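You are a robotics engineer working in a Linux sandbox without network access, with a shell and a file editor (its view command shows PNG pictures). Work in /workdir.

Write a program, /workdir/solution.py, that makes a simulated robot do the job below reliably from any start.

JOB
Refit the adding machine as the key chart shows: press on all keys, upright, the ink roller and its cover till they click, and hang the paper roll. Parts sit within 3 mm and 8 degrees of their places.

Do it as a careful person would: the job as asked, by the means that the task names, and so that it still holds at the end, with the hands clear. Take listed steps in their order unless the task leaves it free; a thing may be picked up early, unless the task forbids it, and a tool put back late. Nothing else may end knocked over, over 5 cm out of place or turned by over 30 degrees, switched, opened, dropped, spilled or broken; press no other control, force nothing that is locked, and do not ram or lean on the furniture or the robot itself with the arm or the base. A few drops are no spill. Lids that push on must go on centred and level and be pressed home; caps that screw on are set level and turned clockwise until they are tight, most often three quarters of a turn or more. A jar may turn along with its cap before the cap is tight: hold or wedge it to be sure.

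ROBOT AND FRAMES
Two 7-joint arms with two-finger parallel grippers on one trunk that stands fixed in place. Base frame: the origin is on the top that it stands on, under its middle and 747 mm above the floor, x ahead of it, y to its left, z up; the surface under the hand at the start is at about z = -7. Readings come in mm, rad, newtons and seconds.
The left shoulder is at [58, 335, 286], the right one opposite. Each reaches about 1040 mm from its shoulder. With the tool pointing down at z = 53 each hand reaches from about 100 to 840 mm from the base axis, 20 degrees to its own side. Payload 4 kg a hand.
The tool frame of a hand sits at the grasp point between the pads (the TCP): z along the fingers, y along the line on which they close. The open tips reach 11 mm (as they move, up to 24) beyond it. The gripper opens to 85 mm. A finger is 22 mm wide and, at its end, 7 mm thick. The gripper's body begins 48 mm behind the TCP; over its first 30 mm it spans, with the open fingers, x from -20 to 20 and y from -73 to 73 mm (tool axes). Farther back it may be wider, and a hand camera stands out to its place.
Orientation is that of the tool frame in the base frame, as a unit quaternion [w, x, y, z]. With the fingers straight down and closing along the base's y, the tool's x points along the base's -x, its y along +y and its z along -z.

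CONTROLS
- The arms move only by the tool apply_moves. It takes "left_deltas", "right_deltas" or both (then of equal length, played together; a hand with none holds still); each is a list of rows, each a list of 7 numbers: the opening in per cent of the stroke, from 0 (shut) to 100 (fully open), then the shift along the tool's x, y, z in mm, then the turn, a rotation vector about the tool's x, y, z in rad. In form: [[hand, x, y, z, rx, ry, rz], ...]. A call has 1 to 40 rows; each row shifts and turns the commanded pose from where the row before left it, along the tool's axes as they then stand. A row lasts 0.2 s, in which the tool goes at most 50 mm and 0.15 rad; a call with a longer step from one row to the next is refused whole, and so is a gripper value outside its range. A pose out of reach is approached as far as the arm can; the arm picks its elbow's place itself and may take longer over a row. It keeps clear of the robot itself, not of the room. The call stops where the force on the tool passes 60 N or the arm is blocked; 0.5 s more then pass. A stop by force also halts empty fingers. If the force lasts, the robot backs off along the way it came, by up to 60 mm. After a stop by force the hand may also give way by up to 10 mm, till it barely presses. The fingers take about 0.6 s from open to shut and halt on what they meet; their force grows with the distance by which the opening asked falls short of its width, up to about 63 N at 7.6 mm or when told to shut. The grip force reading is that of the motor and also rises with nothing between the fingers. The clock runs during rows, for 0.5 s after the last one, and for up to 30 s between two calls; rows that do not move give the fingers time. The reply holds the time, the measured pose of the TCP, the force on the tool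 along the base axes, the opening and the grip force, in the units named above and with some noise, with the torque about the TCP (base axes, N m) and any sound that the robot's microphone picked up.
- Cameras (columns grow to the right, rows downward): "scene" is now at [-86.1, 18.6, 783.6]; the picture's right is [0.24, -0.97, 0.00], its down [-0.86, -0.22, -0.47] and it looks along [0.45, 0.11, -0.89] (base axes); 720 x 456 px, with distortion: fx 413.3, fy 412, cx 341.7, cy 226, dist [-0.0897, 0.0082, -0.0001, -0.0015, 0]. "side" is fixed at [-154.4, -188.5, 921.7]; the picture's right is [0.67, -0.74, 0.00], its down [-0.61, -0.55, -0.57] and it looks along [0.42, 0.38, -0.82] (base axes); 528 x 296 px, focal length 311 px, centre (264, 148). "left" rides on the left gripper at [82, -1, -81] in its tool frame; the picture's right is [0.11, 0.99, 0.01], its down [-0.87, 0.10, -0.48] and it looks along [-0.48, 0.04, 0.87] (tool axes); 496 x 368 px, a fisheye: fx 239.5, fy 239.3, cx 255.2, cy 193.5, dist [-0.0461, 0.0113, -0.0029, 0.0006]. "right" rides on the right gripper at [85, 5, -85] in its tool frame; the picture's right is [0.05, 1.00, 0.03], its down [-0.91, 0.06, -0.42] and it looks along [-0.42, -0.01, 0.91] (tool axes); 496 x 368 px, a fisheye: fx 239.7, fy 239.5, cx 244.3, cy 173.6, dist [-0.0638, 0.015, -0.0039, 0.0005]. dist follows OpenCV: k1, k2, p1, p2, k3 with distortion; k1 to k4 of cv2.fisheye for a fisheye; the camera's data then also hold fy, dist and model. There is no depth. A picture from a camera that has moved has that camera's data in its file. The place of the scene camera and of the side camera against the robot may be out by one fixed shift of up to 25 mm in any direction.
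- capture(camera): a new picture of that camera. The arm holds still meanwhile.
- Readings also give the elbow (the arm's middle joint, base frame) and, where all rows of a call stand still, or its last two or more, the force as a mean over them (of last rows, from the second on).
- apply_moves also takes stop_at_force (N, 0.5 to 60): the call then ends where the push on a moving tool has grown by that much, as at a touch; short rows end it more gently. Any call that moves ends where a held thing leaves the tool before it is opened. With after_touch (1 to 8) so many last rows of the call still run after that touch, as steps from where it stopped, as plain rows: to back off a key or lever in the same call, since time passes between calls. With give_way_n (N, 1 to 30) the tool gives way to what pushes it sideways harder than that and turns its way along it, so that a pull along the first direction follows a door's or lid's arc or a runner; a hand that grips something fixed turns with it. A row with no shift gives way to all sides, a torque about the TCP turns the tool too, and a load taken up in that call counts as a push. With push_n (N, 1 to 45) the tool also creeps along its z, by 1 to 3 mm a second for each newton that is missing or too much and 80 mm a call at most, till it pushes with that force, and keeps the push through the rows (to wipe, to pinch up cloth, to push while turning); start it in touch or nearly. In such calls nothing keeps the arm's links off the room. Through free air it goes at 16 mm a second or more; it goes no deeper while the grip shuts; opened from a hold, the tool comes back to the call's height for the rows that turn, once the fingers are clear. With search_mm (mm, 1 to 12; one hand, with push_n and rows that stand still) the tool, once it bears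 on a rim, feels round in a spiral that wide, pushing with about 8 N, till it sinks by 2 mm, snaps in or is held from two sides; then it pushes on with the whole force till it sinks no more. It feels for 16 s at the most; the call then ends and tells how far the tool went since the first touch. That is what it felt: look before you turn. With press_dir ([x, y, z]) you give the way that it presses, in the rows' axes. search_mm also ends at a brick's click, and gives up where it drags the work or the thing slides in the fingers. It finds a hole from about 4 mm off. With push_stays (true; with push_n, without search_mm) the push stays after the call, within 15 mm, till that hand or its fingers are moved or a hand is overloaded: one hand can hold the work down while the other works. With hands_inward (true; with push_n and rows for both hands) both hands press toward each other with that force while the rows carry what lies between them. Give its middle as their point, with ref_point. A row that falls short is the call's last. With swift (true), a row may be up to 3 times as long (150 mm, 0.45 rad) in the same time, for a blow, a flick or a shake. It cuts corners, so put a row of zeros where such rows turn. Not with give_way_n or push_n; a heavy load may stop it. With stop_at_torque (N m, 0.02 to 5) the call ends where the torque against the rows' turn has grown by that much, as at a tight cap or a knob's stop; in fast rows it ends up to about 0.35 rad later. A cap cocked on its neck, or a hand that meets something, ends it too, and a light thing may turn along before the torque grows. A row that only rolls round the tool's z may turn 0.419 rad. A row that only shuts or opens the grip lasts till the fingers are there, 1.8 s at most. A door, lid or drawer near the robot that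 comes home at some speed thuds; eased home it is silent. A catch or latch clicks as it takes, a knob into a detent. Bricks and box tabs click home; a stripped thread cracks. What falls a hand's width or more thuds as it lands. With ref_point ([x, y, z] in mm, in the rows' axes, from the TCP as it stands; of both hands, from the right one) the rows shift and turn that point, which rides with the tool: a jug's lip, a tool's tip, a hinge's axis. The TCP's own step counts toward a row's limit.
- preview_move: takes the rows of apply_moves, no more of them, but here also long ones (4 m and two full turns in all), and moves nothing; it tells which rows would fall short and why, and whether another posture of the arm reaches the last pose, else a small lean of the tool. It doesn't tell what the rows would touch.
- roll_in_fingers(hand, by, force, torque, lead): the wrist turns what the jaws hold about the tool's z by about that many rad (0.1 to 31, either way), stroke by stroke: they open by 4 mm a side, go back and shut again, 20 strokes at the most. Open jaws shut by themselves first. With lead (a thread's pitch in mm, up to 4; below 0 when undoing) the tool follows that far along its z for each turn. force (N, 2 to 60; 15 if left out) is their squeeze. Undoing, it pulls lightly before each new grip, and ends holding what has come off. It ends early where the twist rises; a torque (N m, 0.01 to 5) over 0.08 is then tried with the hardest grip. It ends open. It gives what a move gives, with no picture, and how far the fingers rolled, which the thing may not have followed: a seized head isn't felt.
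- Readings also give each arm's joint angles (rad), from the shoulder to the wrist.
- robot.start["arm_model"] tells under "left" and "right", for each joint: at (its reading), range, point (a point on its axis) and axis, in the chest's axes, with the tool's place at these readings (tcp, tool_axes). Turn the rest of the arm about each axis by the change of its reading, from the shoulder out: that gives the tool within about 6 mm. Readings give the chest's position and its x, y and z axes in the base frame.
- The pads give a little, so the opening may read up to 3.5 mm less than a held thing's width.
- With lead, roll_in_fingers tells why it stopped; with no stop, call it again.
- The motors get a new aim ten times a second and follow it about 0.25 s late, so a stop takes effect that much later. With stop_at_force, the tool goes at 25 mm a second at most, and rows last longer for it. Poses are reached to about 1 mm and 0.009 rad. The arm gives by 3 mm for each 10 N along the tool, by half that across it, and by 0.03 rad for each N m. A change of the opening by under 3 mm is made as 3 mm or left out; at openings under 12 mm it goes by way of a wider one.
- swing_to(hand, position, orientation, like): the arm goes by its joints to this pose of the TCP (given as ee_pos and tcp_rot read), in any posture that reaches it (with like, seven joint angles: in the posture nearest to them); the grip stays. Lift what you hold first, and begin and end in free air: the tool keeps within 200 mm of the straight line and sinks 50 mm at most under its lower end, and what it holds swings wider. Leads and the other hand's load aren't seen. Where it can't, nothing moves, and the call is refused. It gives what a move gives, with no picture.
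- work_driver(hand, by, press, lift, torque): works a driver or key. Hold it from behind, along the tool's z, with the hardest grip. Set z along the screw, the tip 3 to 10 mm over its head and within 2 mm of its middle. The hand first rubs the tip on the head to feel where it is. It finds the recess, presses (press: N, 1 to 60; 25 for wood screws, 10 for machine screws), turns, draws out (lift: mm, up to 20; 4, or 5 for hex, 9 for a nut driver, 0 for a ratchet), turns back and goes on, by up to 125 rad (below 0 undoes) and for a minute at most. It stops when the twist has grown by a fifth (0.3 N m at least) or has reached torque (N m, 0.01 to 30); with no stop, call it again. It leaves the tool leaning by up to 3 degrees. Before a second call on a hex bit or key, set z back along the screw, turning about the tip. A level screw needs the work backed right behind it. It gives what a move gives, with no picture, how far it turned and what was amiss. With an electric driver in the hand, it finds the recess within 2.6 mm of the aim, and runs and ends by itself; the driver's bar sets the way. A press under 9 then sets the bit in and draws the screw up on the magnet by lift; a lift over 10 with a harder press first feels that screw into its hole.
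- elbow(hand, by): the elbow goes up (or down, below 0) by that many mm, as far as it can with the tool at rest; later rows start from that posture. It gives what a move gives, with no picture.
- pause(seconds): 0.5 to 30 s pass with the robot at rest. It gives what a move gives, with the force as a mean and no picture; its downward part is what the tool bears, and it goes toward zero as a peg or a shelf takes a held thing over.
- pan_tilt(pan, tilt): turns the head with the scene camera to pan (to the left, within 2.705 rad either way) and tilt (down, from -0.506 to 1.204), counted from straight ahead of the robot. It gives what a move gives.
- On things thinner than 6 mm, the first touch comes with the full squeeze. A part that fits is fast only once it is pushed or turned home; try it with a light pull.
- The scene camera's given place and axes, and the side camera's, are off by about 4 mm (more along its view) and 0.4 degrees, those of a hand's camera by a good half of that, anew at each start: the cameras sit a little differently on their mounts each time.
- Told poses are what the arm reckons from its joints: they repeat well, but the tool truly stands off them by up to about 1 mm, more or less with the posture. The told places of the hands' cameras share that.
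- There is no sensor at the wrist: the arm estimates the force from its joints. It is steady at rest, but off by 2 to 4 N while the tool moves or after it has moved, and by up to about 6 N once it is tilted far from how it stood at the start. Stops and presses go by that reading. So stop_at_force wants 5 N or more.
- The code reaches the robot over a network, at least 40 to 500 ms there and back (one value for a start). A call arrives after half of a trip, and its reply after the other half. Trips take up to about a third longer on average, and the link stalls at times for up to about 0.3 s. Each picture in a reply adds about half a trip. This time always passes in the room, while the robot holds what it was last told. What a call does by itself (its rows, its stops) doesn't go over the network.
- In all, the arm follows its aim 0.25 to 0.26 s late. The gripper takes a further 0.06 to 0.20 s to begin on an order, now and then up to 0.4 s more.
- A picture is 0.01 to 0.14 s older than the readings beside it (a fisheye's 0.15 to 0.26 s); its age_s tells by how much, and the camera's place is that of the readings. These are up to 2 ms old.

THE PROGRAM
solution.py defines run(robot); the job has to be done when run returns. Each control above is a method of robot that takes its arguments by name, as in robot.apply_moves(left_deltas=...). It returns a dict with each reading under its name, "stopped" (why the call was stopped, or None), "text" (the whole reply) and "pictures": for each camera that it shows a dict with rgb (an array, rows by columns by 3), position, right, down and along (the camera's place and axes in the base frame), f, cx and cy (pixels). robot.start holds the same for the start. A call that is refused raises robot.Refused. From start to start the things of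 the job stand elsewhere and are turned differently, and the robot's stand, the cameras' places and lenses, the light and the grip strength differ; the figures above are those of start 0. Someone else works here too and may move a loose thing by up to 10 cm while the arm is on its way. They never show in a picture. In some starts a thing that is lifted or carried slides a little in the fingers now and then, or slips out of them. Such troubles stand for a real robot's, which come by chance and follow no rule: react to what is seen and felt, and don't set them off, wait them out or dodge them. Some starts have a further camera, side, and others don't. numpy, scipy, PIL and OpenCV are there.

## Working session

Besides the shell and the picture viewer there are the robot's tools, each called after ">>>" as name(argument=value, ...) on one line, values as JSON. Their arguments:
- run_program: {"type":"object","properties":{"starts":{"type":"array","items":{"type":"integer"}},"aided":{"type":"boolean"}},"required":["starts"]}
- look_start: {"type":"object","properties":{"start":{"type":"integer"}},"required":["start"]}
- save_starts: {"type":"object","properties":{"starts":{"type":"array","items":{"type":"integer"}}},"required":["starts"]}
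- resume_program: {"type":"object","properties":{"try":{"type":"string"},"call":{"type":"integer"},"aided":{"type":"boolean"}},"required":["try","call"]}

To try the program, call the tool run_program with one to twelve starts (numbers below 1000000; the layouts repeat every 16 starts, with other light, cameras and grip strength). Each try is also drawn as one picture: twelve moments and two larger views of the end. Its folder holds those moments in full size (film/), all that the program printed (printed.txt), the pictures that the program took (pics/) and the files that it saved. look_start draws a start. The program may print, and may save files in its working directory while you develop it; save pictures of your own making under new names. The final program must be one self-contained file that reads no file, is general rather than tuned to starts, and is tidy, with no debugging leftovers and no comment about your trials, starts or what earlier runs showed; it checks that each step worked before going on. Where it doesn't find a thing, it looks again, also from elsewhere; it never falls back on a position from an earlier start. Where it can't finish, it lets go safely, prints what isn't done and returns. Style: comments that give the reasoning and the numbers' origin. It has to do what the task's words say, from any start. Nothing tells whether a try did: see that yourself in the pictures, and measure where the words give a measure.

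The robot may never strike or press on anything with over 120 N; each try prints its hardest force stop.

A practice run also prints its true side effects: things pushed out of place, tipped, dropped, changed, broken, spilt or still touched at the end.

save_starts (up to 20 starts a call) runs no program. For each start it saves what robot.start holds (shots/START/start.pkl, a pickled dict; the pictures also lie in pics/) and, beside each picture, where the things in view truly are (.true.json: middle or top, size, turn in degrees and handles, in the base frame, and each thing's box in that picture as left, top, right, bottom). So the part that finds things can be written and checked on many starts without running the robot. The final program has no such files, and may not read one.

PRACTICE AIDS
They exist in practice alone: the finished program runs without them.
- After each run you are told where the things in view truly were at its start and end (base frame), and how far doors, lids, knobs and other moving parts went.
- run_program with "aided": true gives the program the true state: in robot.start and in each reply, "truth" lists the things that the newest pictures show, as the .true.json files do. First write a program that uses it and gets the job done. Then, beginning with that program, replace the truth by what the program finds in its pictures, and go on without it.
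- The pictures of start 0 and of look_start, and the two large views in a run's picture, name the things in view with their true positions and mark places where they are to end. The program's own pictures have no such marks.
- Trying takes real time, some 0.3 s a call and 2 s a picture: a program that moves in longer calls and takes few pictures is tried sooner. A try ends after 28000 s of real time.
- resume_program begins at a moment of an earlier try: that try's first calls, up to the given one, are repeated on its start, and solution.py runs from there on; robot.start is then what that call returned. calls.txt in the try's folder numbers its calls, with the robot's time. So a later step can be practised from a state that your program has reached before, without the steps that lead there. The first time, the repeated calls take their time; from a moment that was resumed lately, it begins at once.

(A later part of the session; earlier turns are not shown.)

```bash
cd /workdir && cat src/a_base.py src/b_arm.py
```

```text
import collections
import contextlib
import copy
import functools
import itertools
import math

import cv2
import numpy as np
from numpy.lib.stride_tricks import sliding_window_view
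from scipy.ndimage import gaussian_filter, gaussian_filter1d, label, map_coordinates
from scipy.optimize import least_squares, linear_sum_assignment
from scipy.spatial.transform import Rotation

# ----------------------------------------------------------------------------
# Geometry. Lengths are in mm, angles in rad, poses are 4 x 4 matrices.
# ----------------------------------------------------------------------------
X, Y, Z = np.eye(3)
DEG = math.pi / 180
FINGERS_DOWN = np.diag([1.0, -1.0, -1.0])   # tool axes: camera toward +x, fingers down


def turn(vector):
    return cv2.Rodrigues(np.asarray(vector, float))[0]


def turn_of(matrix):
    return Rotation.from_matrix(matrix).as_rotvec()


def pose(position=(0, 0, 0), rotation=np.eye(3)):
    result = np.eye(4)
    result[:3, :3], result[:3, 3] = rotation, position
    return result


def inverse(frame):
    return pose(-frame[:3, :3].T @ frame[:3, 3], frame[:3, :3].T)


def place(frame, points):
    """Points given in a frame, expressed in that frame's parent."""
    return np.asarray(points, float) @ frame[:3, :3].T + frame[:3, 3]


def shifted(frame, shift):
    return pose(frame[:3, 3] + shift, frame[:3, :3])


def norm(vectors):
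    return np.linalg.norm(vectors, axis=-1)


def unit(vectors):
    return vectors / (norm(vectors)[..., None] + 1e-12)


def wrap(angle):
    return (angle + math.pi) % (2 * math.pi) - math.pi


def heading(vector):
    return math.atan2(vector[1], vector[0])


def angle_about(axis, start, end):
    return math.atan2(np.cross(start, end) @ axis, start @ end)


def swing_between(start, end):
    """The shortest rotation vector that takes one unit vector to another."""
    axis = np.cross(start, end)
    if norm(axis) < 1e-6 and start @ end < 0:
        return math.pi * unit(np.cross(start, [1.0, 0.3, 0.1]))
    return unit(axis) * math.atan2(norm(axis), start @ end)


def gap_between(a, b):
    """Distance and angle between two poses."""
    return norm(a[:3, 3] - b[:3, 3]), norm(turn_of(a[:3, :3].T @ b[:3, :3]))


class Setback(Exception):
    """A step did not work; the caller may look again and retry."""


class Missing(Setback):
    """A part is not where it was expected."""


class Cramped(Setback):
    """There is no room for the hand at a part."""


class Lost(Setback):
    """A part has left the hand without being home."""


# ----------------------------------------------------------------------------
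# Pictures
# ----------------------------------------------------------------------------
class View:
    """One picture with its lens and the pose of its camera."""

    def __init__(self, picture):
        self.rgb = np.asarray(picture["rgb"], np.float32)
        axes = np.column_stack([picture["right"], picture["down"], picture["along"]])
        self.camera = pose(picture["position"], Rotation.from_matrix(axes).as_matrix())
        self.focal = np.array([picture["f"], picture.get("fy", picture["f"])])
        self.centre = np.array([picture["cx"], picture["cy"]])
        self.dist = np.array(picture.get("dist", np.zeros(5)), float)
        self.fisheye = picture.get("model") == "fisheye"
        self.tool = self.gap = self.tints = None    # of the hand that carries the camera

    @property
    def eye(self):
        return self.camera[:3, 3]

    def project(self, points):
        q = (np.asarray(points, float) - self.eye) @ self.camera[:3, :3]
        k = self.dist
        if self.fisheye:
            r = np.hypot(q[..., 0], q[..., 1]) + 1e-9
            angle = np.arctan2(r, q[..., 2])
            flat = q[..., :2] * (angle * self._stretch(angle) / r)[..., None]
        else:
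            x, y = np.moveaxis(np.clip(q[..., :2] / np.maximum(q[..., 2:], 1), -1.5, 1.5), -1, 0)
            r2 = x * x + y * y
            gain = 1 + r2 * (k[0] + r2 * (k[1] + r2 * k[4]))
            flat = np.stack([x * gain + 2 * k[2] * x * y + k[3] * (r2 + 2 * x * x),
                             y * gain + 2 * k[3] * x * y + k[2] * (r2 + 2 * y * y)], -1)
        return flat * self.focal + self.centre

    def _stretch(self, angle):
        a2, k = angle * angle, self.dist
        return 1 + a2 * (k[0] + a2 * (k[1] + a2 * (k[2] + a2 * k[3])))

    def rays(self, pixels):
        flat = (np.asarray(pixels, float) - self.centre) / self.focal
        if self.fisheye:
            angle = radius = norm(flat)[..., None] + 1e-9
            for _ in range(7):
                angle = radius / self._stretch(angle)
            q = np.concatenate([flat * np.sin(angle) / radius, np.cos(angle)], -1)
        else:
            flat = cv2.undistortPoints(flat.reshape(-1, 1, 2), np.eye(3), self.dist).reshape(flat.shape)
            q = unit(np.concatenate([flat, np.ones_like(flat[..., :1])], -1))
        return q @ self.camera[:3, :3].T

    def sample(self, points):
        """The colours seen at an array (rows, columns, 3) of points."""
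        pixels = self.project(points).astype(np.float32)
        return cv2.remap(self.rgb, pixels[..., 0], pixels[..., 1], cv2.INTER_CUBIC,
                         borderMode=cv2.BORDER_REPLICATE)


def plane_grid(frame, width, height, step):
    """Points of a frame's x-y plane, laid out as a picture with x right and y up."""
    across = (np.arange(width) - (width - 1) / 2) * step
    up = ((height - 1) / 2 - np.arange(height)) * step
    return frame[:3, 3] + across[None, :, None] * frame[:3, 0] + up[:, None, None] * frame[:3, 1]


# ----------------------------------------------------------------------------
# Arms
# ----------------------------------------------------------------------------
STROKE = 85.0
TOUCH = 8.0     # N; the force reading wanders by up to 4 N while the tool moves


class Arm:
    """One arm with its gripper and hand camera."""

    def __init__(self, robot, side):
        self.robot, self.side = robot, side
        self.reply = robot.start
        model = robot.start["arm_model"][side]
        joints = np.array(model["point"]) + robot.start["chest position"]
        self.shoulder = np.array([joints[0, 0], joints[0, 1], joints[1, 2]])
        self.upper, self.fore = norm(joints[3] - joints[1]), norm(joints[5] - joints[3])
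        self.hand = norm(np.array(model["tcp"]) - model["point"][5])
        self.sense = np.sign(model["axis"][0][2])   # the arms count their twists oppositely
        self.limits = np.array(model["range"])[:, 1]
        self.opening = STROKE
        self.clicks = 0
        self.told_mount = inverse(self.tool) @ View(self._picture()).camera
        self.mount = self.told_mount
        self.tints = None       # see Machine.tints; known once the camera is calibrated

    @property
    def tool(self):
        w, x, y, z = self.reply[self.side + "_tcp_rot"]
        return pose(self.reply[self.side + "_ee_pos"], Rotation.from_quat([x, y, z, w]).as_matrix())

    @property
    def force(self):
        return np.array(self.reply[self.side + "_contact_force"])

    @property
    def gap(self):
        return self.reply[self.side + "_finger_gap"]

    @property
    def joints(self):
        return np.array(self.reply[self.side + "_joint angles"])

    @property
    def swivel(self):
        """How far the elbow has swung from straight up, about the line from the shoulder to the wrist."""
        line = unit(self.tool[:3, 3] - self.hand * self.tool[:3, 2] - self.shoulder)
        elbow = np.array(self.reply[self.side + "_elbow"]) - self.shoulder
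        return angle_about(line, np.cross(line, Z), np.cross(line, elbow))

    def _picture(self):
        return self.robot.capture(camera=self.side)["pictures"][self.side]

    def _take(self, reply):
        self.reply = reply
        self.clicks += any(sound in str(reply.get("heard")) for sound in ("snap", "click"))

    def rest(self, seconds=0.5):
        self._take(self.robot.pause(seconds=seconds))

    def look(self):
        view = View(self._picture())
        view.tool, view.gap, view.tints = view.camera @ inverse(self.told_mount), self.gap, self.tints
        view.camera = view.tool @ self.mount
        return view

    def posture(self, tool):
        """The joint angles for a tool pose with the elbow straight up, or None if it is out of reach."""
        reach = tool[:3, 3] - self.hand * tool[:3, 2] - self.shoulder
        length = norm(reach)
        bend = (length ** 2 - self.upper ** 2 - self.fore ** 2) / (2 * self.upper * self.fore)
        if not math.cos(self.limits[3] - 0.02) < bend < math.cos(0.35):
            return None
        if norm(reach[:2]) < 150 or abs(heading(reach)) > 1.7:      # no camera shows what is behind the robot
            return None
        normal = turn(Z * heading(reach)) @ Y
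        lift = math.acos((self.upper + self.fore * bend) / length)
        upper = turn(-normal * lift) @ unit(reach)
        fore = unit(reach - self.upper * upper)
        hinge = unit(np.cross(fore, tool[:3, 2]))
        angles = np.array([self.sense * heading(reach), angle_about(normal, Z, upper), 0, math.acos(bend),
                           -self.sense * angle_about(fore, normal, hinge), angle_about(hinge, fore, tool[:3, 2]),
                           -self.sense * angle_about(tool[:3, 2], -hinge, tool[:3, 1])])
        # To bend the wrist backward, through straight, the arm would swing its elbow out.
        # With the camera turned up, the last joint is always near its end, and less can be spared.
        spare = [0.2, 0.2 if tool[2, 0] < 0.3 else 0.06]
        return angles if abs(angles[4]) < 1.4 and np.all(np.abs(angles[5:]) < self.limits[5:] - spare) else None

    def elbow_at(self, angles):
        return self.shoulder + self.upper * turn(Z * self.sense * angles[0]) @ turn(Y * angles[1]) @ Z

    def polar(self, tool, joints):
        """Bearing, radius, height, lean (two numbers) and roll of a pose, as seen from the shoulder.

        The roll is 0 with the camera outward, and is counted the way that the last joint has to turn.
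        """
        offset = tool[:3, 3] - self.shoulder
        rotation = turn(-Z * heading(offset)) @ tool[:3, :3]
        lean = swing_between(-Z, rotation[:, 2])
        twist = self.sense * joints[6]
        roll = twist + wrap(heading(turn(-lean) @ rotation[:, 0]) - twist)
        return np.array([heading(offset), norm(offset[:2]), tool[2, 3], lean[0], lean[1], roll])

    def from_polar(self, values):
        bearing, radius, height, lean_x, lean_y, roll = values
        outward = turn(Z * bearing)
        position = self.shoulder * [1, 1, 0] + radius * outward[:, 0] + height * Z
        return pose(position, outward @ turn([lean_x, lean_y, 0]) @ turn(Z * roll) @ FINGERS_DOWN)

    def route(self, goal, height):
        """Poses that lead up to a height, round the shoulder and down to a goal."""
        start, end = self.polar(self.tool, self.joints), self.polar(goal, self.posture(goal))
        start[2], end[2] = max(height, start[2]), max(height, end[2])
        change = end - start
        length = math.hypot(change[0] * max(start[1], end[1]), change[1], change[2])
        count = max(1, math.ceil(max(length / 42, (abs(change[0] + change[5]) + norm(change[3:5])) / 0.135)))
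        return [self.from_polar(start + change * k / count) for k in range(count + 1)] + [goal]

    def rows(self, poses, step=45.0):
        """Rows for apply_moves through some poses. They count from the measured pose, so errors do not add up."""
        rows, at = [], self.tool
        for goal in poses:
            shift, rotation = goal[:3, 3] - at[:3, 3], turn_of(at[:3, :3].T @ goal[:3, :3])
            count = max(1, math.ceil(max(norm(shift) / step, norm(rotation) / 0.14)))
            for index in range(count):
                axes = at[:3, :3] @ turn(rotation * index / count)
                rows.append([100 * self.opening / STROKE, *(shift @ axes / count), *(rotation / count)])
            at = goal
        return [[float(value) for value in row] for row in rows]

    def move(self, poses, step=45.0, still=2, **options):
        """Goes through some poses and stands still for some rows. Tells whether it got there without a stop."""
        rows = self.rows(list(poses) + [poses[-1]] * still, step)
        for first in range(0, len(rows), 40):
            self._take(self.robot.apply_moves(**{self.side + "_deltas": rows[first:first + 40]}, **options))
            if self.reply["stopped"]:
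                return False
        return True

    def follow(self, route):
        """Goes along a route through free air. The elbow creeps sideways on the way, so it is raised now and then."""
        for first in range(0, len(route), 7):
            if not self.move(route[first:first + 7], still=2 * (first + 7 >= len(route))):
                raise Setback(self.reply["stopped"])
            if abs(self.swivel) > 0.17:
                self._take(self.robot.elbow(hand=self.side, by=300))

    def can_follow(self, poses):
        """Asks the robot, which also knows where the arm would meet its own body."""
        rows = self.rows(poses[::-1][::math.ceil(len(poses) / 12)][::-1], 1000)
        return len(rows) > 40 or "every row" in self.robot.preview_move(**{self.side + "_deltas": rows})["text"]

    def reach(self, goal, tolerance=2.0):
        """Moves straight to a pose through free air, and corrects what the motors leave over."""
        for _ in range(4):
            distance, angle = gap_between(self.tool, goal)
            if distance < tolerance and angle < max(0.012, tolerance / 100):
                return
            if not self.move([goal]):
                raise Setback(self.reply["stopped"])
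        if gap_between(self.tool, goal)[0] > tolerance + 1.5 or gap_between(self.tool, goal)[1] > 0.05:
            raise Setback(f"the {self.side} arm fell short of a pose")

    def feel(self, goal, force=TOUCH, step=3.0):
        """Moves slowly toward a pose. Tells whether it met something on the way."""
        return not self.move([goal], step, still=0, stop_at_force=force)

    def approach(self, goal, tolerance=2.0):
        """Goes to a pose that should be free, feeling its way in case it is not."""
        touched = self.feel(goal, step=5)
        self.rest()
        if touched:
            raise Setback(f"the {self.side} hand met something on its way")
        self.reach(goal, tolerance)

    def grip(self, opening):
        self.opening = float(np.clip(opening, 0, STROKE))
        self.move([self.tool], still=1)

    def unfold(self, goal):
        """Swings to a pose in the posture with the elbow up, which later moves then keep."""
        x, y, z, w = Rotation.from_matrix(goal[:3, :3]).as_quat().tolist()
        self._take(self.robot.swing_to(hand=self.side, position=goal[:3, 3].tolist(), orientation=[w, x, y, z],
                                       like=self.posture(goal).tolist()))
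```

```bash
cd /workdir && cat src/h_desk.py src/i_hands.py
```

```text
# ----------------------------------------------------------------------------
# The desk, and how much room a hand has on it
# ----------------------------------------------------------------------------
BOARD = 8.0     # the thickness of the two boards on which the parts are laid out


@functools.lru_cache(maxsize=None)
def hand_points(gap):
    """Points all over a hand, in its tool frame, and the distance that each should keep from things."""
    tool = np.eye(4)
    boxes = hand_boxes(tool, gap) + [spanning(tool, (-40, 40), (-42, 42), (-330, -78)),      # wrist
                                     spanning(tool, (40, 108), (-25, 25), (-125, -72))]      # camera
    points = []
    for box in boxes:
        counts = np.clip(np.ceil(box.half / 2), 2, [6, 10, 6]).astype(int)
        lattice = np.array(list(itertools.product(*(np.linspace(-1, 1, count) for count in counts))))
        points.append(place(box.frame, lattice[np.abs(lattice).max(1) == 1] * box.half))
    points = np.vstack(points)
    return points, np.clip((tip_reach(gap) - points[:, 2] - 20) / 8, 0, 12)


class Desk:
    """What stands on the desk: the machine, the chart, the robot's own feet, and a map of everything else."""
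    STEP, HEIGHT = 2.0, 12.0        # the map's cells, and its plane, which cuts through the keys
    UNSEEN, TAKEN, BARE = range(3)

    def __init__(self, machine, chart, arms):
        self.machine, self.chart = machine, chart
        self.grid = plane_grid(pose([330, 50, 0]), 400, 800, self.STEP)     # all that the hands can reach
        self.cells = np.full(self.grid.shape[:2], self.UNSEEN, np.uint8)
        self.warmth = np.zeros(self.grid.shape[:2], np.float32)
        self.seen_from = np.full(self.grid.shape[:2], np.inf)
        base = np.eye(4)
        self.feet = [pose(arm.shoulder * [1, 1, 0]) for arm in arms]
        self.robot = [spanning(base, (-100, 75), (-55, 55), (-20, 110)),        # the head's mast and its foot
                      spanning(base, (-100, 50), (-35, 35), (0, 900))]
        for foot in self.feet:      # each arm's column, and the plate that it stands on
            self.robot += [Box(shifted(foot, 140 * Z), (92, 92, 420), 46), spanning(foot, (-50, 50), (-50, 50), (-20, 0))]
        self.walls = []

    @property
    def level(self):
        return self.machine.frame[2, 3]

    def solids(self):
        """The boxes of all that is known to stand in a hand's or a camera's way."""
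        boxes = [self.machine.shape(name) for name in ("deck", "hump", "plinth")] + self.machine.forks()
        boxes += [part.box(self.machine.frame @ seat) for part, seat in self.machine.fitted.items() if not part.glyph]
        return boxes + [self.chart.shades()[0][0].grown(4), *self.robot]

    def index(self, points):
        offset = (np.asarray(points)[..., :2] - self.grid[0, 0, :2]) / self.STEP
        return np.array([-offset[..., 1], offset[..., 0]])

    def note(self, view, blockers=()):
        """Enters a view in the map, wherever it looks down about as steeply as the best view before it."""
        away = norm((self.grid - view.eye)[..., :2])
        cells = np.argwhere(away < np.minimum(self.seen_from + 30, 1.6 * (view.eye[2] - self.level)))
        window = tuple(slice(low, high + 1) for low, high in zip(cells.min(0), cells.max(0)))
        grid = self.grid[window] + Z * (self.level + self.HEIGHT)
        colours = view.sample(grid)
        wood = paints(view, colours)["wood"]
        new = np.zeros_like(wood)
        new[tuple((cells - cells.min(0)).T)] = True
        new &= wood | (colours[..., 0] < 245)       # overexposed wood looks white
        new[new] = visible(view, grid[new], [*self.solids(), *blockers])
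        self.cells[window][new] = np.where(wood[new], self.BARE, self.TAKEN)
        self.warmth[window][new] = (hues(colours[new]) - view.tints[0])[:, 0]
        self.seen_from[window][new] = away[window][new]

    def around(self, spot, radius):
        return norm((self.grid - spot)[..., :2]) < radius

    def on_fixtures(self, spots):
        """Which spots lie on the reams or the chart or beyond the desk: on anything larger than a part."""
        huge = self.distances(self.distances(self.cells == self.BARE) > 55) < 55 + 4
        return map_coordinates(huge, self.index(np.reshape(spots, (-1, 3))), order=0, mode="nearest")

    def find_walls(self):
        """Follows the desk's left and right edges. A wall may stand beyond either."""
        large = cv2.morphologyEx(np.uint8(self.cells == self.TAKEN), cv2.MORPH_OPEN, disc(21))
        edge = self.grid[(self.cells == self.BARE) & (cv2.dilate(large, disc(3)) > 0)]
        bare = self.grid[::5, ::5][self.cells[::5, ::5] == self.BARE]
        self.walls = []
        for side in (-1, 1):
            best = (60, None)       # an edge has to show for 120 mm
            for angle in (90 * side + np.arange(-20, 21)) * DEG:
                outward = turn(Z * angle)
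                counts = np.convolve(np.histogram(edge @ outward[:, 0], np.arange(400, 900, 2))[0], np.ones(5), "same")
                distance = 401 + 2 * counts.argmax()
                if counts.max() > best[0] and np.mean(bare @ outward[:, 0] > distance + 10) < 0.003:
                    best = (counts.max(), spanning(pose(rotation=outward), (distance, 2000), (-2000, 2000), (0, 2000)))
            self.walls += [best[1]] if best[1] else []

    def distances(self, mask):
        """How far each cell lies outside a mask, below 0 inside it."""
        mask = np.uint8(mask)
        return self.STEP * (cv2.distanceTransform(1 - mask, cv2.DIST_L2, 5) - cv2.distanceTransform(mask, cv2.DIST_L2, 5))

    def covered(self, box, eyes=()):
        """The cells that a box covers, from straight above or as seen from some eyes."""
        cells = self.around(box.frame[:3, 3], 3 * norm(box.half))
        points = self.grid[cells] + Z * (self.level + self.HEIGHT)
        cells[cells] = np.any([box.hides(eye, points) for eye in (box.frame[:3, 3] + 2000 * Z, *eyes)], 0)
        return cells

    def clear(self, cells):
        """Makes some cells bare wood like that round them."""
        ring = ~cells & (self.distances(cells) < 10)
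        self.cells[cells], self.warmth[cells], self.seen_from[cells] = self.BARE, np.median(self.warmth[ring]), np.inf

    def relief(self, spared=False):
        """Heights and distance maps of the things on the map, leaving out some cells.

        Small things are no higher than a key on a board (25 mm), large ones no higher than the roll (60 mm).
        """
        taken = cv2.morphologyEx(np.uint8(self.cells == self.TAKEN), cv2.MORPH_CLOSE, disc(3)) > 0
        taken[spared] = False
        # The arms' plates and the machine are known better than the map shows them.
        for foot in self.feet:
            taken &= np.abs(self.grid - foot[:3, 3]).max(-1) > 54
        taken[taken] = self.machine.shape("deck").distance(self.grid[taken] + Z * (self.level + self.HEIGHT)) > 4
        small = cv2.morphologyEx(np.uint8(taken), cv2.MORPH_OPEN, disc(3))
        large = cv2.morphologyEx(small, cv2.MORPH_OPEN, disc(21))
        large = cv2.dilate(large, disc(9)) & small      # gives the corners back
        return [(25, self.distances(small)), (60, self.distances(large))]

    def clearance(self, points, relief=(), boxes=()):
        """How far each of some points stays from everything."""
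        distances = [box.distance(points) for box in (*self.solids(), *self.walls, *boxes)]
        for height, spread in relief:
            aside = map_coordinates(spread, self.index(points), order=1, mode="nearest")
            distances.append(np.maximum(aside, points[:, 2] - self.level - height))
        return np.min(distances, 0)

    def room(self, tool, gap, relief=(), boxes=()):
        """How far a hand stays from everything."""
        points, keep = hand_points(round(gap))
        points = place(tool, points)
        # The desk's height is known better than the map. The fingertips feel their own way to it and to the keys.
        below = np.minimum(points[:, 2] - self.level - BOARD + keep / 2, self.machine.shape("keys").distance(points))
        return np.min(np.minimum(self.clearance(points, relief, boxes), np.where(keep > 0, below, np.inf)) - keep)

    def clearings(self):
        """Spots all over the desk, and how far round each there is nothing but even, bare wood."""
        warmth = cv2.medianBlur(self.warmth, 5)
        edges = cv2.morphologyEx(warmth, cv2.MORPH_GRADIENT, disc(5)) > 0.09       # where a board ends
        things = cv2.morphologyEx(np.uint8((self.cells != self.BARE) | edges), cv2.MORPH_OPEN, disc(3))
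        return self.grid[::8, ::8].reshape(-1, 3) + Z * self.level, self.distances(things)[::8, ::8].ravel()


# ----------------------------------------------------------------------------
# Ways to hold the parts
# ----------------------------------------------------------------------------
Handling = collections.namedtuple("Handling", "depth squeeze entry")
# depth: how far the fingertips go below the part's top. squeeze: how much narrower than the part the jaws
# are told to be. entry: how far above its seat the part first meets its stem, peg or fork.
# The gaps between keys are narrower than a finger. So a key is held only by its top 4.5 mm, which lets it
# onto its stem by 2.5 mm before the fingertips land on its neighbours.
KEY_HANDLING = Handling(4.5, 6.0, 7.4)
HANDLING = {"ink roller": Handling(9.0, 5.5, 8.0), "cover": Handling(14.0, 4.5, 24.0),
            "paper roll": Handling(32.0, 3.0, 15.0)}
WIDEST = 55.0       # wider than this, the open hand finds no room between other things
LEANS = (0, -0.25, 0.25, -0.45, 0.45, -0.6, 0.6, -0.72, 0.72)       # about the closing line; above 0 the camera rises
# A part is turned over by gripping it at one of these leans and setting it down at the other, 90 degrees on.
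# The camera needs more room above the desk than the back of the hand does.
TURNING_LEANS = (55 * DEG, -35 * DEG)

# A part that cannot be gripped square is taken by two corners, and set down elsewhere.
SKEWS = (-0.65, -0.45, -0.22, 0.22, 0.45, 0.65)

# tool: its pose in the part's frame. width: of the part. span: what the jaws have to clear, more if they are askew.
Hold = collections.namedtuple("Hold", "part tool width span lean")
Grasp = collections.namedtuple("Grasp", "cost hold tool opening")


def handling(part):
    return HANDLING.get(part.name, KEY_HANDLING)


def turns_left(part, frame):
    """How often a part that lies at a pose has to be turned by a quarter to stand upright."""
    up = np.abs(frame[2, :3]).argmax()
    if up == 2:
        return 0 if frame[2, 2] > 0 else 2
    return 1 if part.size[1 - up] < WIDEST else 2


def holds(part, frame=np.eye(4), leans=LEANS, skews=(0,)):
    """The ways to take a part that lies at a pose."""
    lying, size = uppermost(frame, part.size)
    for quarter, skew in itertools.product(range(0, 4, 2 if isinstance(part, Roll) else 1), skews):
        length, width = size[quarter % 2], size[1 - quarter % 2]
        top = inverse(frame) @ lying @ pose(Z * size[2] / 2, turn(Z * (quarter * math.pi / 2 + skew)) @ FINGERS_DOWN)
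        span = width * math.cos(skew) + min(length, 1.6 * FINGER_WIDTH) * abs(math.sin(skew))
        tips = {}
        for lean in leans:
            # A leaning pad holds with its low corner, so that goes 2 mm deeper, and toward the part's middle.
            sink = handling(part).depth + 2 * bool(lean) - FINGER_WIDTH / 2 * abs(math.sin(lean))
            tips[lean] = pose([6 * math.sin(lean), 0, sink], turn(Y * lean))
        for lean in TURNING_LEANS if turns_left(part, frame) else ():
            # A bite of 6 mm into a key's edge keeps the pads' corners 3 mm above the desk at both leans.
            bite = 6 + 0.7 * (size.min() - 15)
            tips[lean] = pose(-X * math.copysign(length / 2, lean), turn(Y * lean)) @ pose(Z * bite)
        if width < WIDEST:
            for lean, tip in tips.items():
                yield Hold(part, top @ tip @ pose(-Z * tip_reach(width)), width, span, lean)


def rest_for(hold):
    """The turn with which a held part is best set on the desk: as nearly upright as the hand can lean."""
    corners = place(hold.tool, [[x, 0, tip_reach(hold.width)] for x in (-FINGER_WIDTH / 2, FINGER_WIDTH / 2)])

    def cost(way):
        tool = way @ hold.tool[:3, :3]
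        lean = math.atan2(tool[2, 0], -tool[2, 2])
        fingers_first = np.min(corners @ way[2]) < 1.5 - abs(way[2] @ hold.part.size) / 2
        return fingers_first or abs(tool[2, 1]) > 0.1 or not -0.75 < lean < 1.0, turns_left(hold.part, way), abs(lean)
    return min(CUBE_TURNS, key=cost)


def is_direct(hold):
    """Whether a part is held straight from its top, as it has to be to go onto the machine."""
    return hold.tool[2, 2] < -0.99 and hold.span == hold.width


def clear_of(hold):
    """How far the hand has to draw back for the fingers to be off the part."""
    return max(handling(hold.part).depth, 0.6 * hold.part.size.min() * bool(hold.lean)) + 6


# ----------------------------------------------------------------------------
# Getting about and looking
# ----------------------------------------------------------------------------
CRUISE = 140.0      # the TCP's height over the desk at which a held key clears the forks by 15 mm
HOVER = 62.0        # the least height of the fingertips when looking: above the paper roll on its board
ELBOW_RADIUS = 55.0
APPROACH = (0, 20, 45)      # distances from a grasp at which the way in is checked
ROLLS = np.arange(-2.8, 2.81, 0.4)


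class Scout:
    """Moves the hands about, one at a time, and keeps track of where things are."""

    def __init__(self, robot):
        self.robot = robot
        self.left, self.right = self.arms = [Arm(robot, side) for side in ("left", "right")]
        self.arm = None         # the one at work; the other is parked
        self.load = None        # its hold on what it carries
        self.desk = self.machine = None
        self.layout, self.parts, self.sightings = {}, {}, []
        self.lifted = set()     # only these parts can have fallen on the machine

    def unwind(self, arm):
        """The first and third joints creep against each other as the arm works; a swing sets them back."""
        if abs(arm.joints[2]) > 0.6:
            bearing, *_, roll = arm.polar(arm.tool, arm.joints)
            aloft = arm.from_polar([bearing, 330, 380, 0, 0, np.clip(roll, -2.6, 2.6)])
            if self.desk:
                aloft = arm.from_polar([np.clip(bearing, -0.3, 0.3), 330, 300, 0, 0, np.clip(roll, -2.6, 2.6)])
                self.travel(aloft)
            arm.unfold(aloft)

    def park(self, arm):
        side = np.sign(arm.shoulder[1])
        self.unwind(arm)
        arm.follow(arm.route(arm.from_polar([0.5 * side, 270, 330, 0, 0, -0.8 * side]), 330))

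    def use(self, arm):
        if self.arm not in (arm, None):
            self.park(self.arm)
        self.arm = arm
        self.unwind(arm)
< truncated lines 276-299 >
...in(elbow + [self.desk.room(tool @ pose(-back * Z), gap, relief, boxes) for back in approach])

    def is_cramped(self, tool):
        """Whether the hand comes so near an arm's foot or the mast that the robot may refuse the pose."""
        points = place(tool, [[0, 0, 0], [85, 0, -85]])
        return any(norm((points - post)[:, :2]).min() < 200 for post in (self.left.shoulder, self.right.shoulder, -50 * X))

    def allowed(self, poses):
        return not self.is_cramped(poses[-1]) or self.arm.can_follow(
            self.arm.route(poses[0], self.desk.level + CRUISE) + poses[1:])

    def carried(self, view):
        """The boxes that cover what the hand holds in a view."""
        if not self.load:
            return []
        part, frame = self.load.part, view.tool @ inverse(self.load.tool)
        return [Box(frame, np.ptp(part.corners(np.eye(4)), axis=0) + 5)]

    def look_at(self, spot, distance, ahead=0.0, roll=None, apart=(), flank=None):
        """A view of a spot from a distance above it. With ahead, the spot lies that far toward the fingers.

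        The view is from another direction than those of the views named under apart. Given the normal
        of a flank, the hand dips its camera to face that.
        """
        arm, desk = self.arm, self.desk
        if not self.load:
            arm.opening = STROKE
        roll = arm.sense * arm.joints[6] if roll is None else roll
        outward, options = turn(Z * heading(spot - arm.shoulder)), []
        screens = [box.grown(5) for box in desk.solids() if apart and 9 < box.distance(spot) < 100]
        dipped = FINGERS_DOWN if flank is None else FINGERS_DOWN @ turn(-0.5 * Y)
        for angle, lean, extra in itertools.product([roll, *ROLLS], np.arange(-0.3, 0.75, 0.15), (0, 25, 50, 90)):
            axes = outward @ turn(Y * lean) @ turn(Z * angle) @ dipped
            tool = pose(spot - axes @ (arm.mount[:3, 3] * [1, 0, 1] + [-ahead, 0, distance + extra]), axes)
            eye = place(tool, arm.mount[:3, 3])
            sight = unit(eye - spot)
            if (sight[2] > 0.5 and (flank is None or sight @ flank > 0.65)
                    and all(norm(sight - unit(view.eye - spot)) > 0.28 for view in apart)):
                hidden = any(box.hides(eye, spot) for box in screens)
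                options.append((0.3 * abs(angle - roll) + 4 * abs(lean) + extra / 50 + 3 * hidden, tool))
        for _, tool in sorted(options, key=lambda option: option[0]):
            # The fingertips stay above everything that lies about, wherever that may have been moved.
            high = place(tool, hand_points(round(arm.opening))[0])[:, 2].min() > max(desk.level + HOVER, spot[2] + 30)
            if high and self.room(arm, tool, arm.opening) > 8 and self.allowed([tool]):
                self.travel(tool, 0 if norm((arm.tool[:3, 3] - spot)[:2]) < 120 else CRUISE, 25)
                return arm.look()
        raise Setback(f"the {arm.side} hand finds no place to look from")

    # --- The machine ---

    def overview(self):
        """Finds the machine and reads the chart with the head's camera."""
        for pan, tilt in ((0.15, 1.05), (0.35, 0.95), (-0.1, 0.95), (0.15, 0.8)):
            self.robot.pan_tilt(pan=pan, tilt=tilt)
            self.robot.pause(seconds=0.5)
            view = View(self.robot.capture(camera="scene")["pictures"]["scene"])
            score, machine = spot(Machine(), view, X * 330, 300, np.arange(0, 360, 5) * DEG, (0.95, 1.03), 4.0)
            chart = Chart.find(view)
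            self.layout, legible = chart.read(view)
            log("overview", score, legible, machine.frame[:3, 3])  #DEV
            if score > 0.33 and legible > 0.75:
                self.machine, self.desk = machine, Desk(machine, chart, self.arms)
                return
        raise Setback("the machine and its chart were not found")

    def calibrate(self):
        """Measures the machine and the working hand's camera."""
        arm, machine = self.arm, self.machine
        side, before = np.sign(arm.shoulder[1]), machine.frame[:3, 3]
        finger_views = []
        for roll in (0.3 * side, -0.6 * side):      # there the fingers show against wood
            self.travel(arm.from_polar([-0.15 * side, 330, 170, 0, 0, roll]))
            finger_views.append(arm.look())
        # Two heights at one roll give the scale; the other rolls tell how the camera is turned.
        views = []
        for distance, roll in ((330, -2.4), (160, -2.4), (200, -0.8), (200, 0.8)):
            views.append(self.look_at(place(machine.frame, [0, -20, STEM_TOP]), distance, 55, roll * side))
            if len(views) == 1:
                machine.frame = machine.seek(views[0], 130, 30 * DEG, [machine.scale]).frame
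        measured = copy.copy(machine)
        arm.mount = calibrate(measured, views, finger_views)
        machine.frame, machine.scale = measured.frame, measured.scale
        arm.tints = machine.tints(views)
        log("calibrated", arm.side, machine.frame[:3, 3], heading(machine.frame[:3, 0]) / DEG, machine.scale * 267, arm.mount[:3, 3] - arm.told_mount[:3, 3], *arm.tints, calibrate.debug)  #DEV
        # The head's camera is off by one shift of up to 25 mm, for the chart as for the machine.
        if not self.parts and norm(machine.frame[:3, 3] - before) < 35:
            self.desk.chart.frame = shifted(self.desk.chart.frame, machine.frame[:3, 3] - before)
        self.parts = self.parts or catalogue(machine.scale)
        for view in (*finger_views, *views[1:]):
            view.tints = arm.tints
            self.desk.note(view)

    def follow_machine(self, view):
        """Corrects the machine's pose by a view. Tells whether it was seen where it was expected."""
        before = self.machine.frame
        support = self.machine.track(view, self.carried(view))
        log("  track", support, self.machine.frame[:3, 3] - before[:3, 3], gap_between(before, self.machine.frame)[1] / DEG)  #DEV
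        if support < 0.33:
            self.machine.frame = before
        return support >= 0.33

    def find_machine(self):
        """Finds the machine again after it has been moved: from high up, then from near."""
        machine, before = self.machine, self.machine.frame
        for roll in (None, -1.6, 1.6):
            for distance, span, play in ((330, 130, 30 * DEG), (230, 12, 2.5 * DEG)):
                view = self.look_at(place(machine.frame, [0, 0, STEM_TOP]), distance, 15, roll)
                machine.frame = machine.seek(view, span, play, [machine.scale], self.carried(view)).frame
            if self.follow_machine(view):
                log("machine moved", machine.frame[:3, 3] - before[:3, 3], gap_between(before, machine.frame)[1] / DEG)  #DEV
                return
            machine.frame = before
        raise Setback("the machine was not found again")

    # --- The parts ---

    def loose_parts(self):
        return [part for part in self.parts.values() if part not in self.machine.fitted]

    def is_on_machine(self, seen):
        return seen.spot[2] > self.desk.level + 35 and self.machine.shape("deck").distance(seen.spot - 35 * Z) < 30

    def scan(self, view, middle, radius):
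        """Enters a view in the map, and returns the loose parts that it shows round a point."""
        desk, machine, parts = self.desk, self.machine, self.loose_parts()
        desk.note(view)
        middle = np.array([*middle[:2], desk.level])
        blockers = [*desk.solids(), *machine.part_boxes()]
        found = (spot_parts(view, parts, middle + Z * BOARD / 2, radius, blockers)
                 + spot_strays(view, parts, middle + Z * desk.HEIGHT, radius, blockers))
        found = [seen for seen, astray in zip(found, desk.on_fixtures([seen.spot for seen in found]))
                 if not astray or seen.score > 0.85]
        fallen = [part for part in parts if part in self.lifted]
        if fallen and machine.shape("deck").distance(middle) < radius + 25:
            found += self.scan_machine(view, fallen, middle, radius)
        return distinct(found)

    def scan_machine(self, view, parts, middle, radius):
        """What has fallen on the machine shows among its own pale parts, or hides a fitted key's legend."""
        machine, half = self.machine, max(part.size.min() for part in parts) / 2
        top = machine.box(0, 17, 38.5 + half, (155, 229, 0))
        pale = [part.box(machine.frame @ seat).grown(1.5) for part, seat in machine.fitted.items()
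                if not part.glyph or likeness(part, machine.frame @ seat, view) > 0.6]
        grid = plane_grid(top.frame, 15, 21, 10 * machine.scale)
        body = np.percentile([0, *view.sample(grid)[visible(view, grid)].mean(-1)], 40)
        # The cover has the body's hue, but is half as bright again.
        strays = spot_strays(view, parts, [*middle[:2], top.frame[2, 3]], radius, pale, 1.27 * body)
        return [seen for seen in strays if top.distance(seen.spot) < 1.2 * half]

    def search(self, spot, roll=None, radius=190):
        """Looks round a spot. Returns the sightings that are new."""
        view = self.look_at(np.array([*spot[:2], self.desk.level]), 260, 65, roll)
        found = self.scan(view, spot, radius)
        new = [seen for seen in found if all(norm(seen.spot - old.spot) > 12 or paint_of(old.part) != paint_of(seen.part)
                                             for old in self.sightings)]
        self.sightings = distinct(self.sightings + found)
        return new

    def survey(self, turned=0.0):
        """Looks over the working arm's half of the desk, in two rings round its foot."""
        arm = self.arm
        side = np.sign(arm.shoulder[1])
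        for bearing, radius in ((-1.0, 300), (-0.45, 370), (0.05, 380), (0.4, 390), (0.7, 220), (1.2, 110), (-0.4, 140)):
            try:
                self.search(arm.shoulder + radius * turn(Z * side * bearing)[:, 0], -side * (2.4 - turned))
            except Setback as setback:
                say(f"One look was left out: {setback}.")
            self.desk.find_walls()
        log("survey", [(s.part.name, round(float(s.score), 2), *s.spot.round().astype(int).tolist()) for s in self.sightings])  #DEV

    def inspect(self, sighting, least):
        """Measures what lies at a sighting from close by. Returns the result and its cells in the map."""
        desk, machine, paint = self.desk, self.machine, paint_of(sighting.part)
        if uppermost(sighting.frame, sighting.part.size)[1][2] > HOVER:
            # The hand has just stood this part on end, and would brush it when looking from close by.
            return sighting, desk.covered(sighting.part.box(sighting.frame).grown(2.5))
        distance = max(desk.level + 160 - sighting.spot[2], 135)
        top = self.look_at(sighting.spot, distance, 8 + 0.3 * sighting.part.size.max())
        near = [seen for seen in self.scan(top, sighting.spot, 25) if paint_of(seen.part) == paint]
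        # From close by, a part's paint may run into that of a neighbour.
        if not near and (sighting.score < 0.6 or paint_share(top, sighting.part, sighting.spot) < 0.8):
            raise Missing(f"the {sighting.part.name} is not where it was seen")
        seen = max(near, default=sighting, key=lambda other: other.score - norm(other.spot - sighting.spot) / 50)
        alike = [part for part in self.loose_parts() if paint_of(part) == paint]
        on_machine = self.is_on_machine(seen)
        groups = [[box for box in boxes if box.distance(seen.spot) < 45]
                  for boxes in (machine.stems(), machine.part_boxes(), [machine.shape("display")])]
        gauge = Gauge([top], desk.solids(), [group for group in groups if group and on_machine])
        found = None
        if seen.part.glyph and (seen.score > 0.6 or on_machine):
            gauge.views.append(self.look_at(seen.spot, distance, 85, apart=[top]))
            if paint_share(gauge.views[1], seen.part, seen.spot) < 0.1:
                raise Missing(f"the {seen.part.name} has been moved")
            found = gauge.upright_key(seen, [key for key in alike if kind(key) == kind(seen.part)])
        if not found or found.score < Sighting.SURE:
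            gauge.views = [top]
            found = self.inspect_all_round(gauge, Sighting(0, seen.part, pose(seen.spot, sighting.frame[:3, :3])), alike)
        if found.part.glyph and found.frame[2, 2] > 0.7 and found.score >= least:
            found = self.inspect_legend(gauge, found, [key for key in alike if kind(key) == kind(found.part)])
        mark(top, "seen", found.part, found.frame, len(gauge.views))  #DEV
        log("seen", found.part.name, seen.score, found.score, found.spot - Z * desk.level, heading(found.frame[:3, 0]) / DEG, "tilt", math.acos(np.clip(found.frame[2, 2], -1, 1)) / DEG)  #DEV
        if found.score < least:
            raise Missing(f"the {seen.part.name} did not show clearly")
        return found, desk.covered(found.part.box(found.frame).grown(2.5), [top.eye])

    def inspect_legend(self, gauge, key, keys):
        """Adds views from above till it is clear which key this is, and which way round."""
        for roll in (2.0, 0.0, -2.0, None):
            key, lead = gauge.likeliest(key, keys)
            log("  lead", key.part.name, lead, heading(key.frame[:3, 0]) / DEG) if lead < 0.1 else 0  #DEV
            if lead > 0.06 or roll is None:     # one view leads by about 0.1, give or take 0.03
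                return key
            with contextlib.suppress(Setback):
                gauge.views.append(self.look_at(key.spot, 135, 10, roll))

    def inspect_all_round(self, gauge, seen, alike):
        """Measures a part that shows no legend, and finds the face on which it lies."""
        for roll in np.array([2.4, 0.8, -0.8, -2.4]) * np.copysign(1, self.arm.sense * self.arm.joints[6]):
            with contextlib.suppress(Setback):      # a side from which it cannot be seen is left out
                gauge.views.append(self.look_at(seen.spot, 150, 125, roll, gauge.views))
        outline = gauge.outline(seen, alike)
        if isinstance(outline.part, Roll):
            return gauge.confirmed(outline)
        ways = gauge.ways(outline, alike, seen.frame)
        log("  ways", [(round(float(w.score), 2), w.part.name, *w.frame[:3, 2].round(1).tolist()) for w in ways[:8:2]])  #DEV
        rival = next(way for way in ways if way.frame[:3, 2] @ ways[0].frame[:3, 2] < 0.5)
        lying = [way.frame[:3, 2] for way in (ways[0], rival) if abs(way.frame[2, 2]) < 0.7]
        if lying and rival.score > ways[0].score - 1:
            for flank in (lying[0], -lying[0]):
                with contextlib.suppress(Setback):
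                    gauge.views.append(self.look_at(outline.spot, 130, 70, flank=flank))
            ways = gauge.ways(gauge.fits([outline], 3, (1, 0))[0], alike, seen.frame)
            log("  ways", len(gauge.views), [(round(float(w.score), 2), w.part.name, *w.frame[:3, 2].round(1).tolist()) for w in ways[:8:2]])  #DEV
        return gauge.confirmed(ways[0])
```

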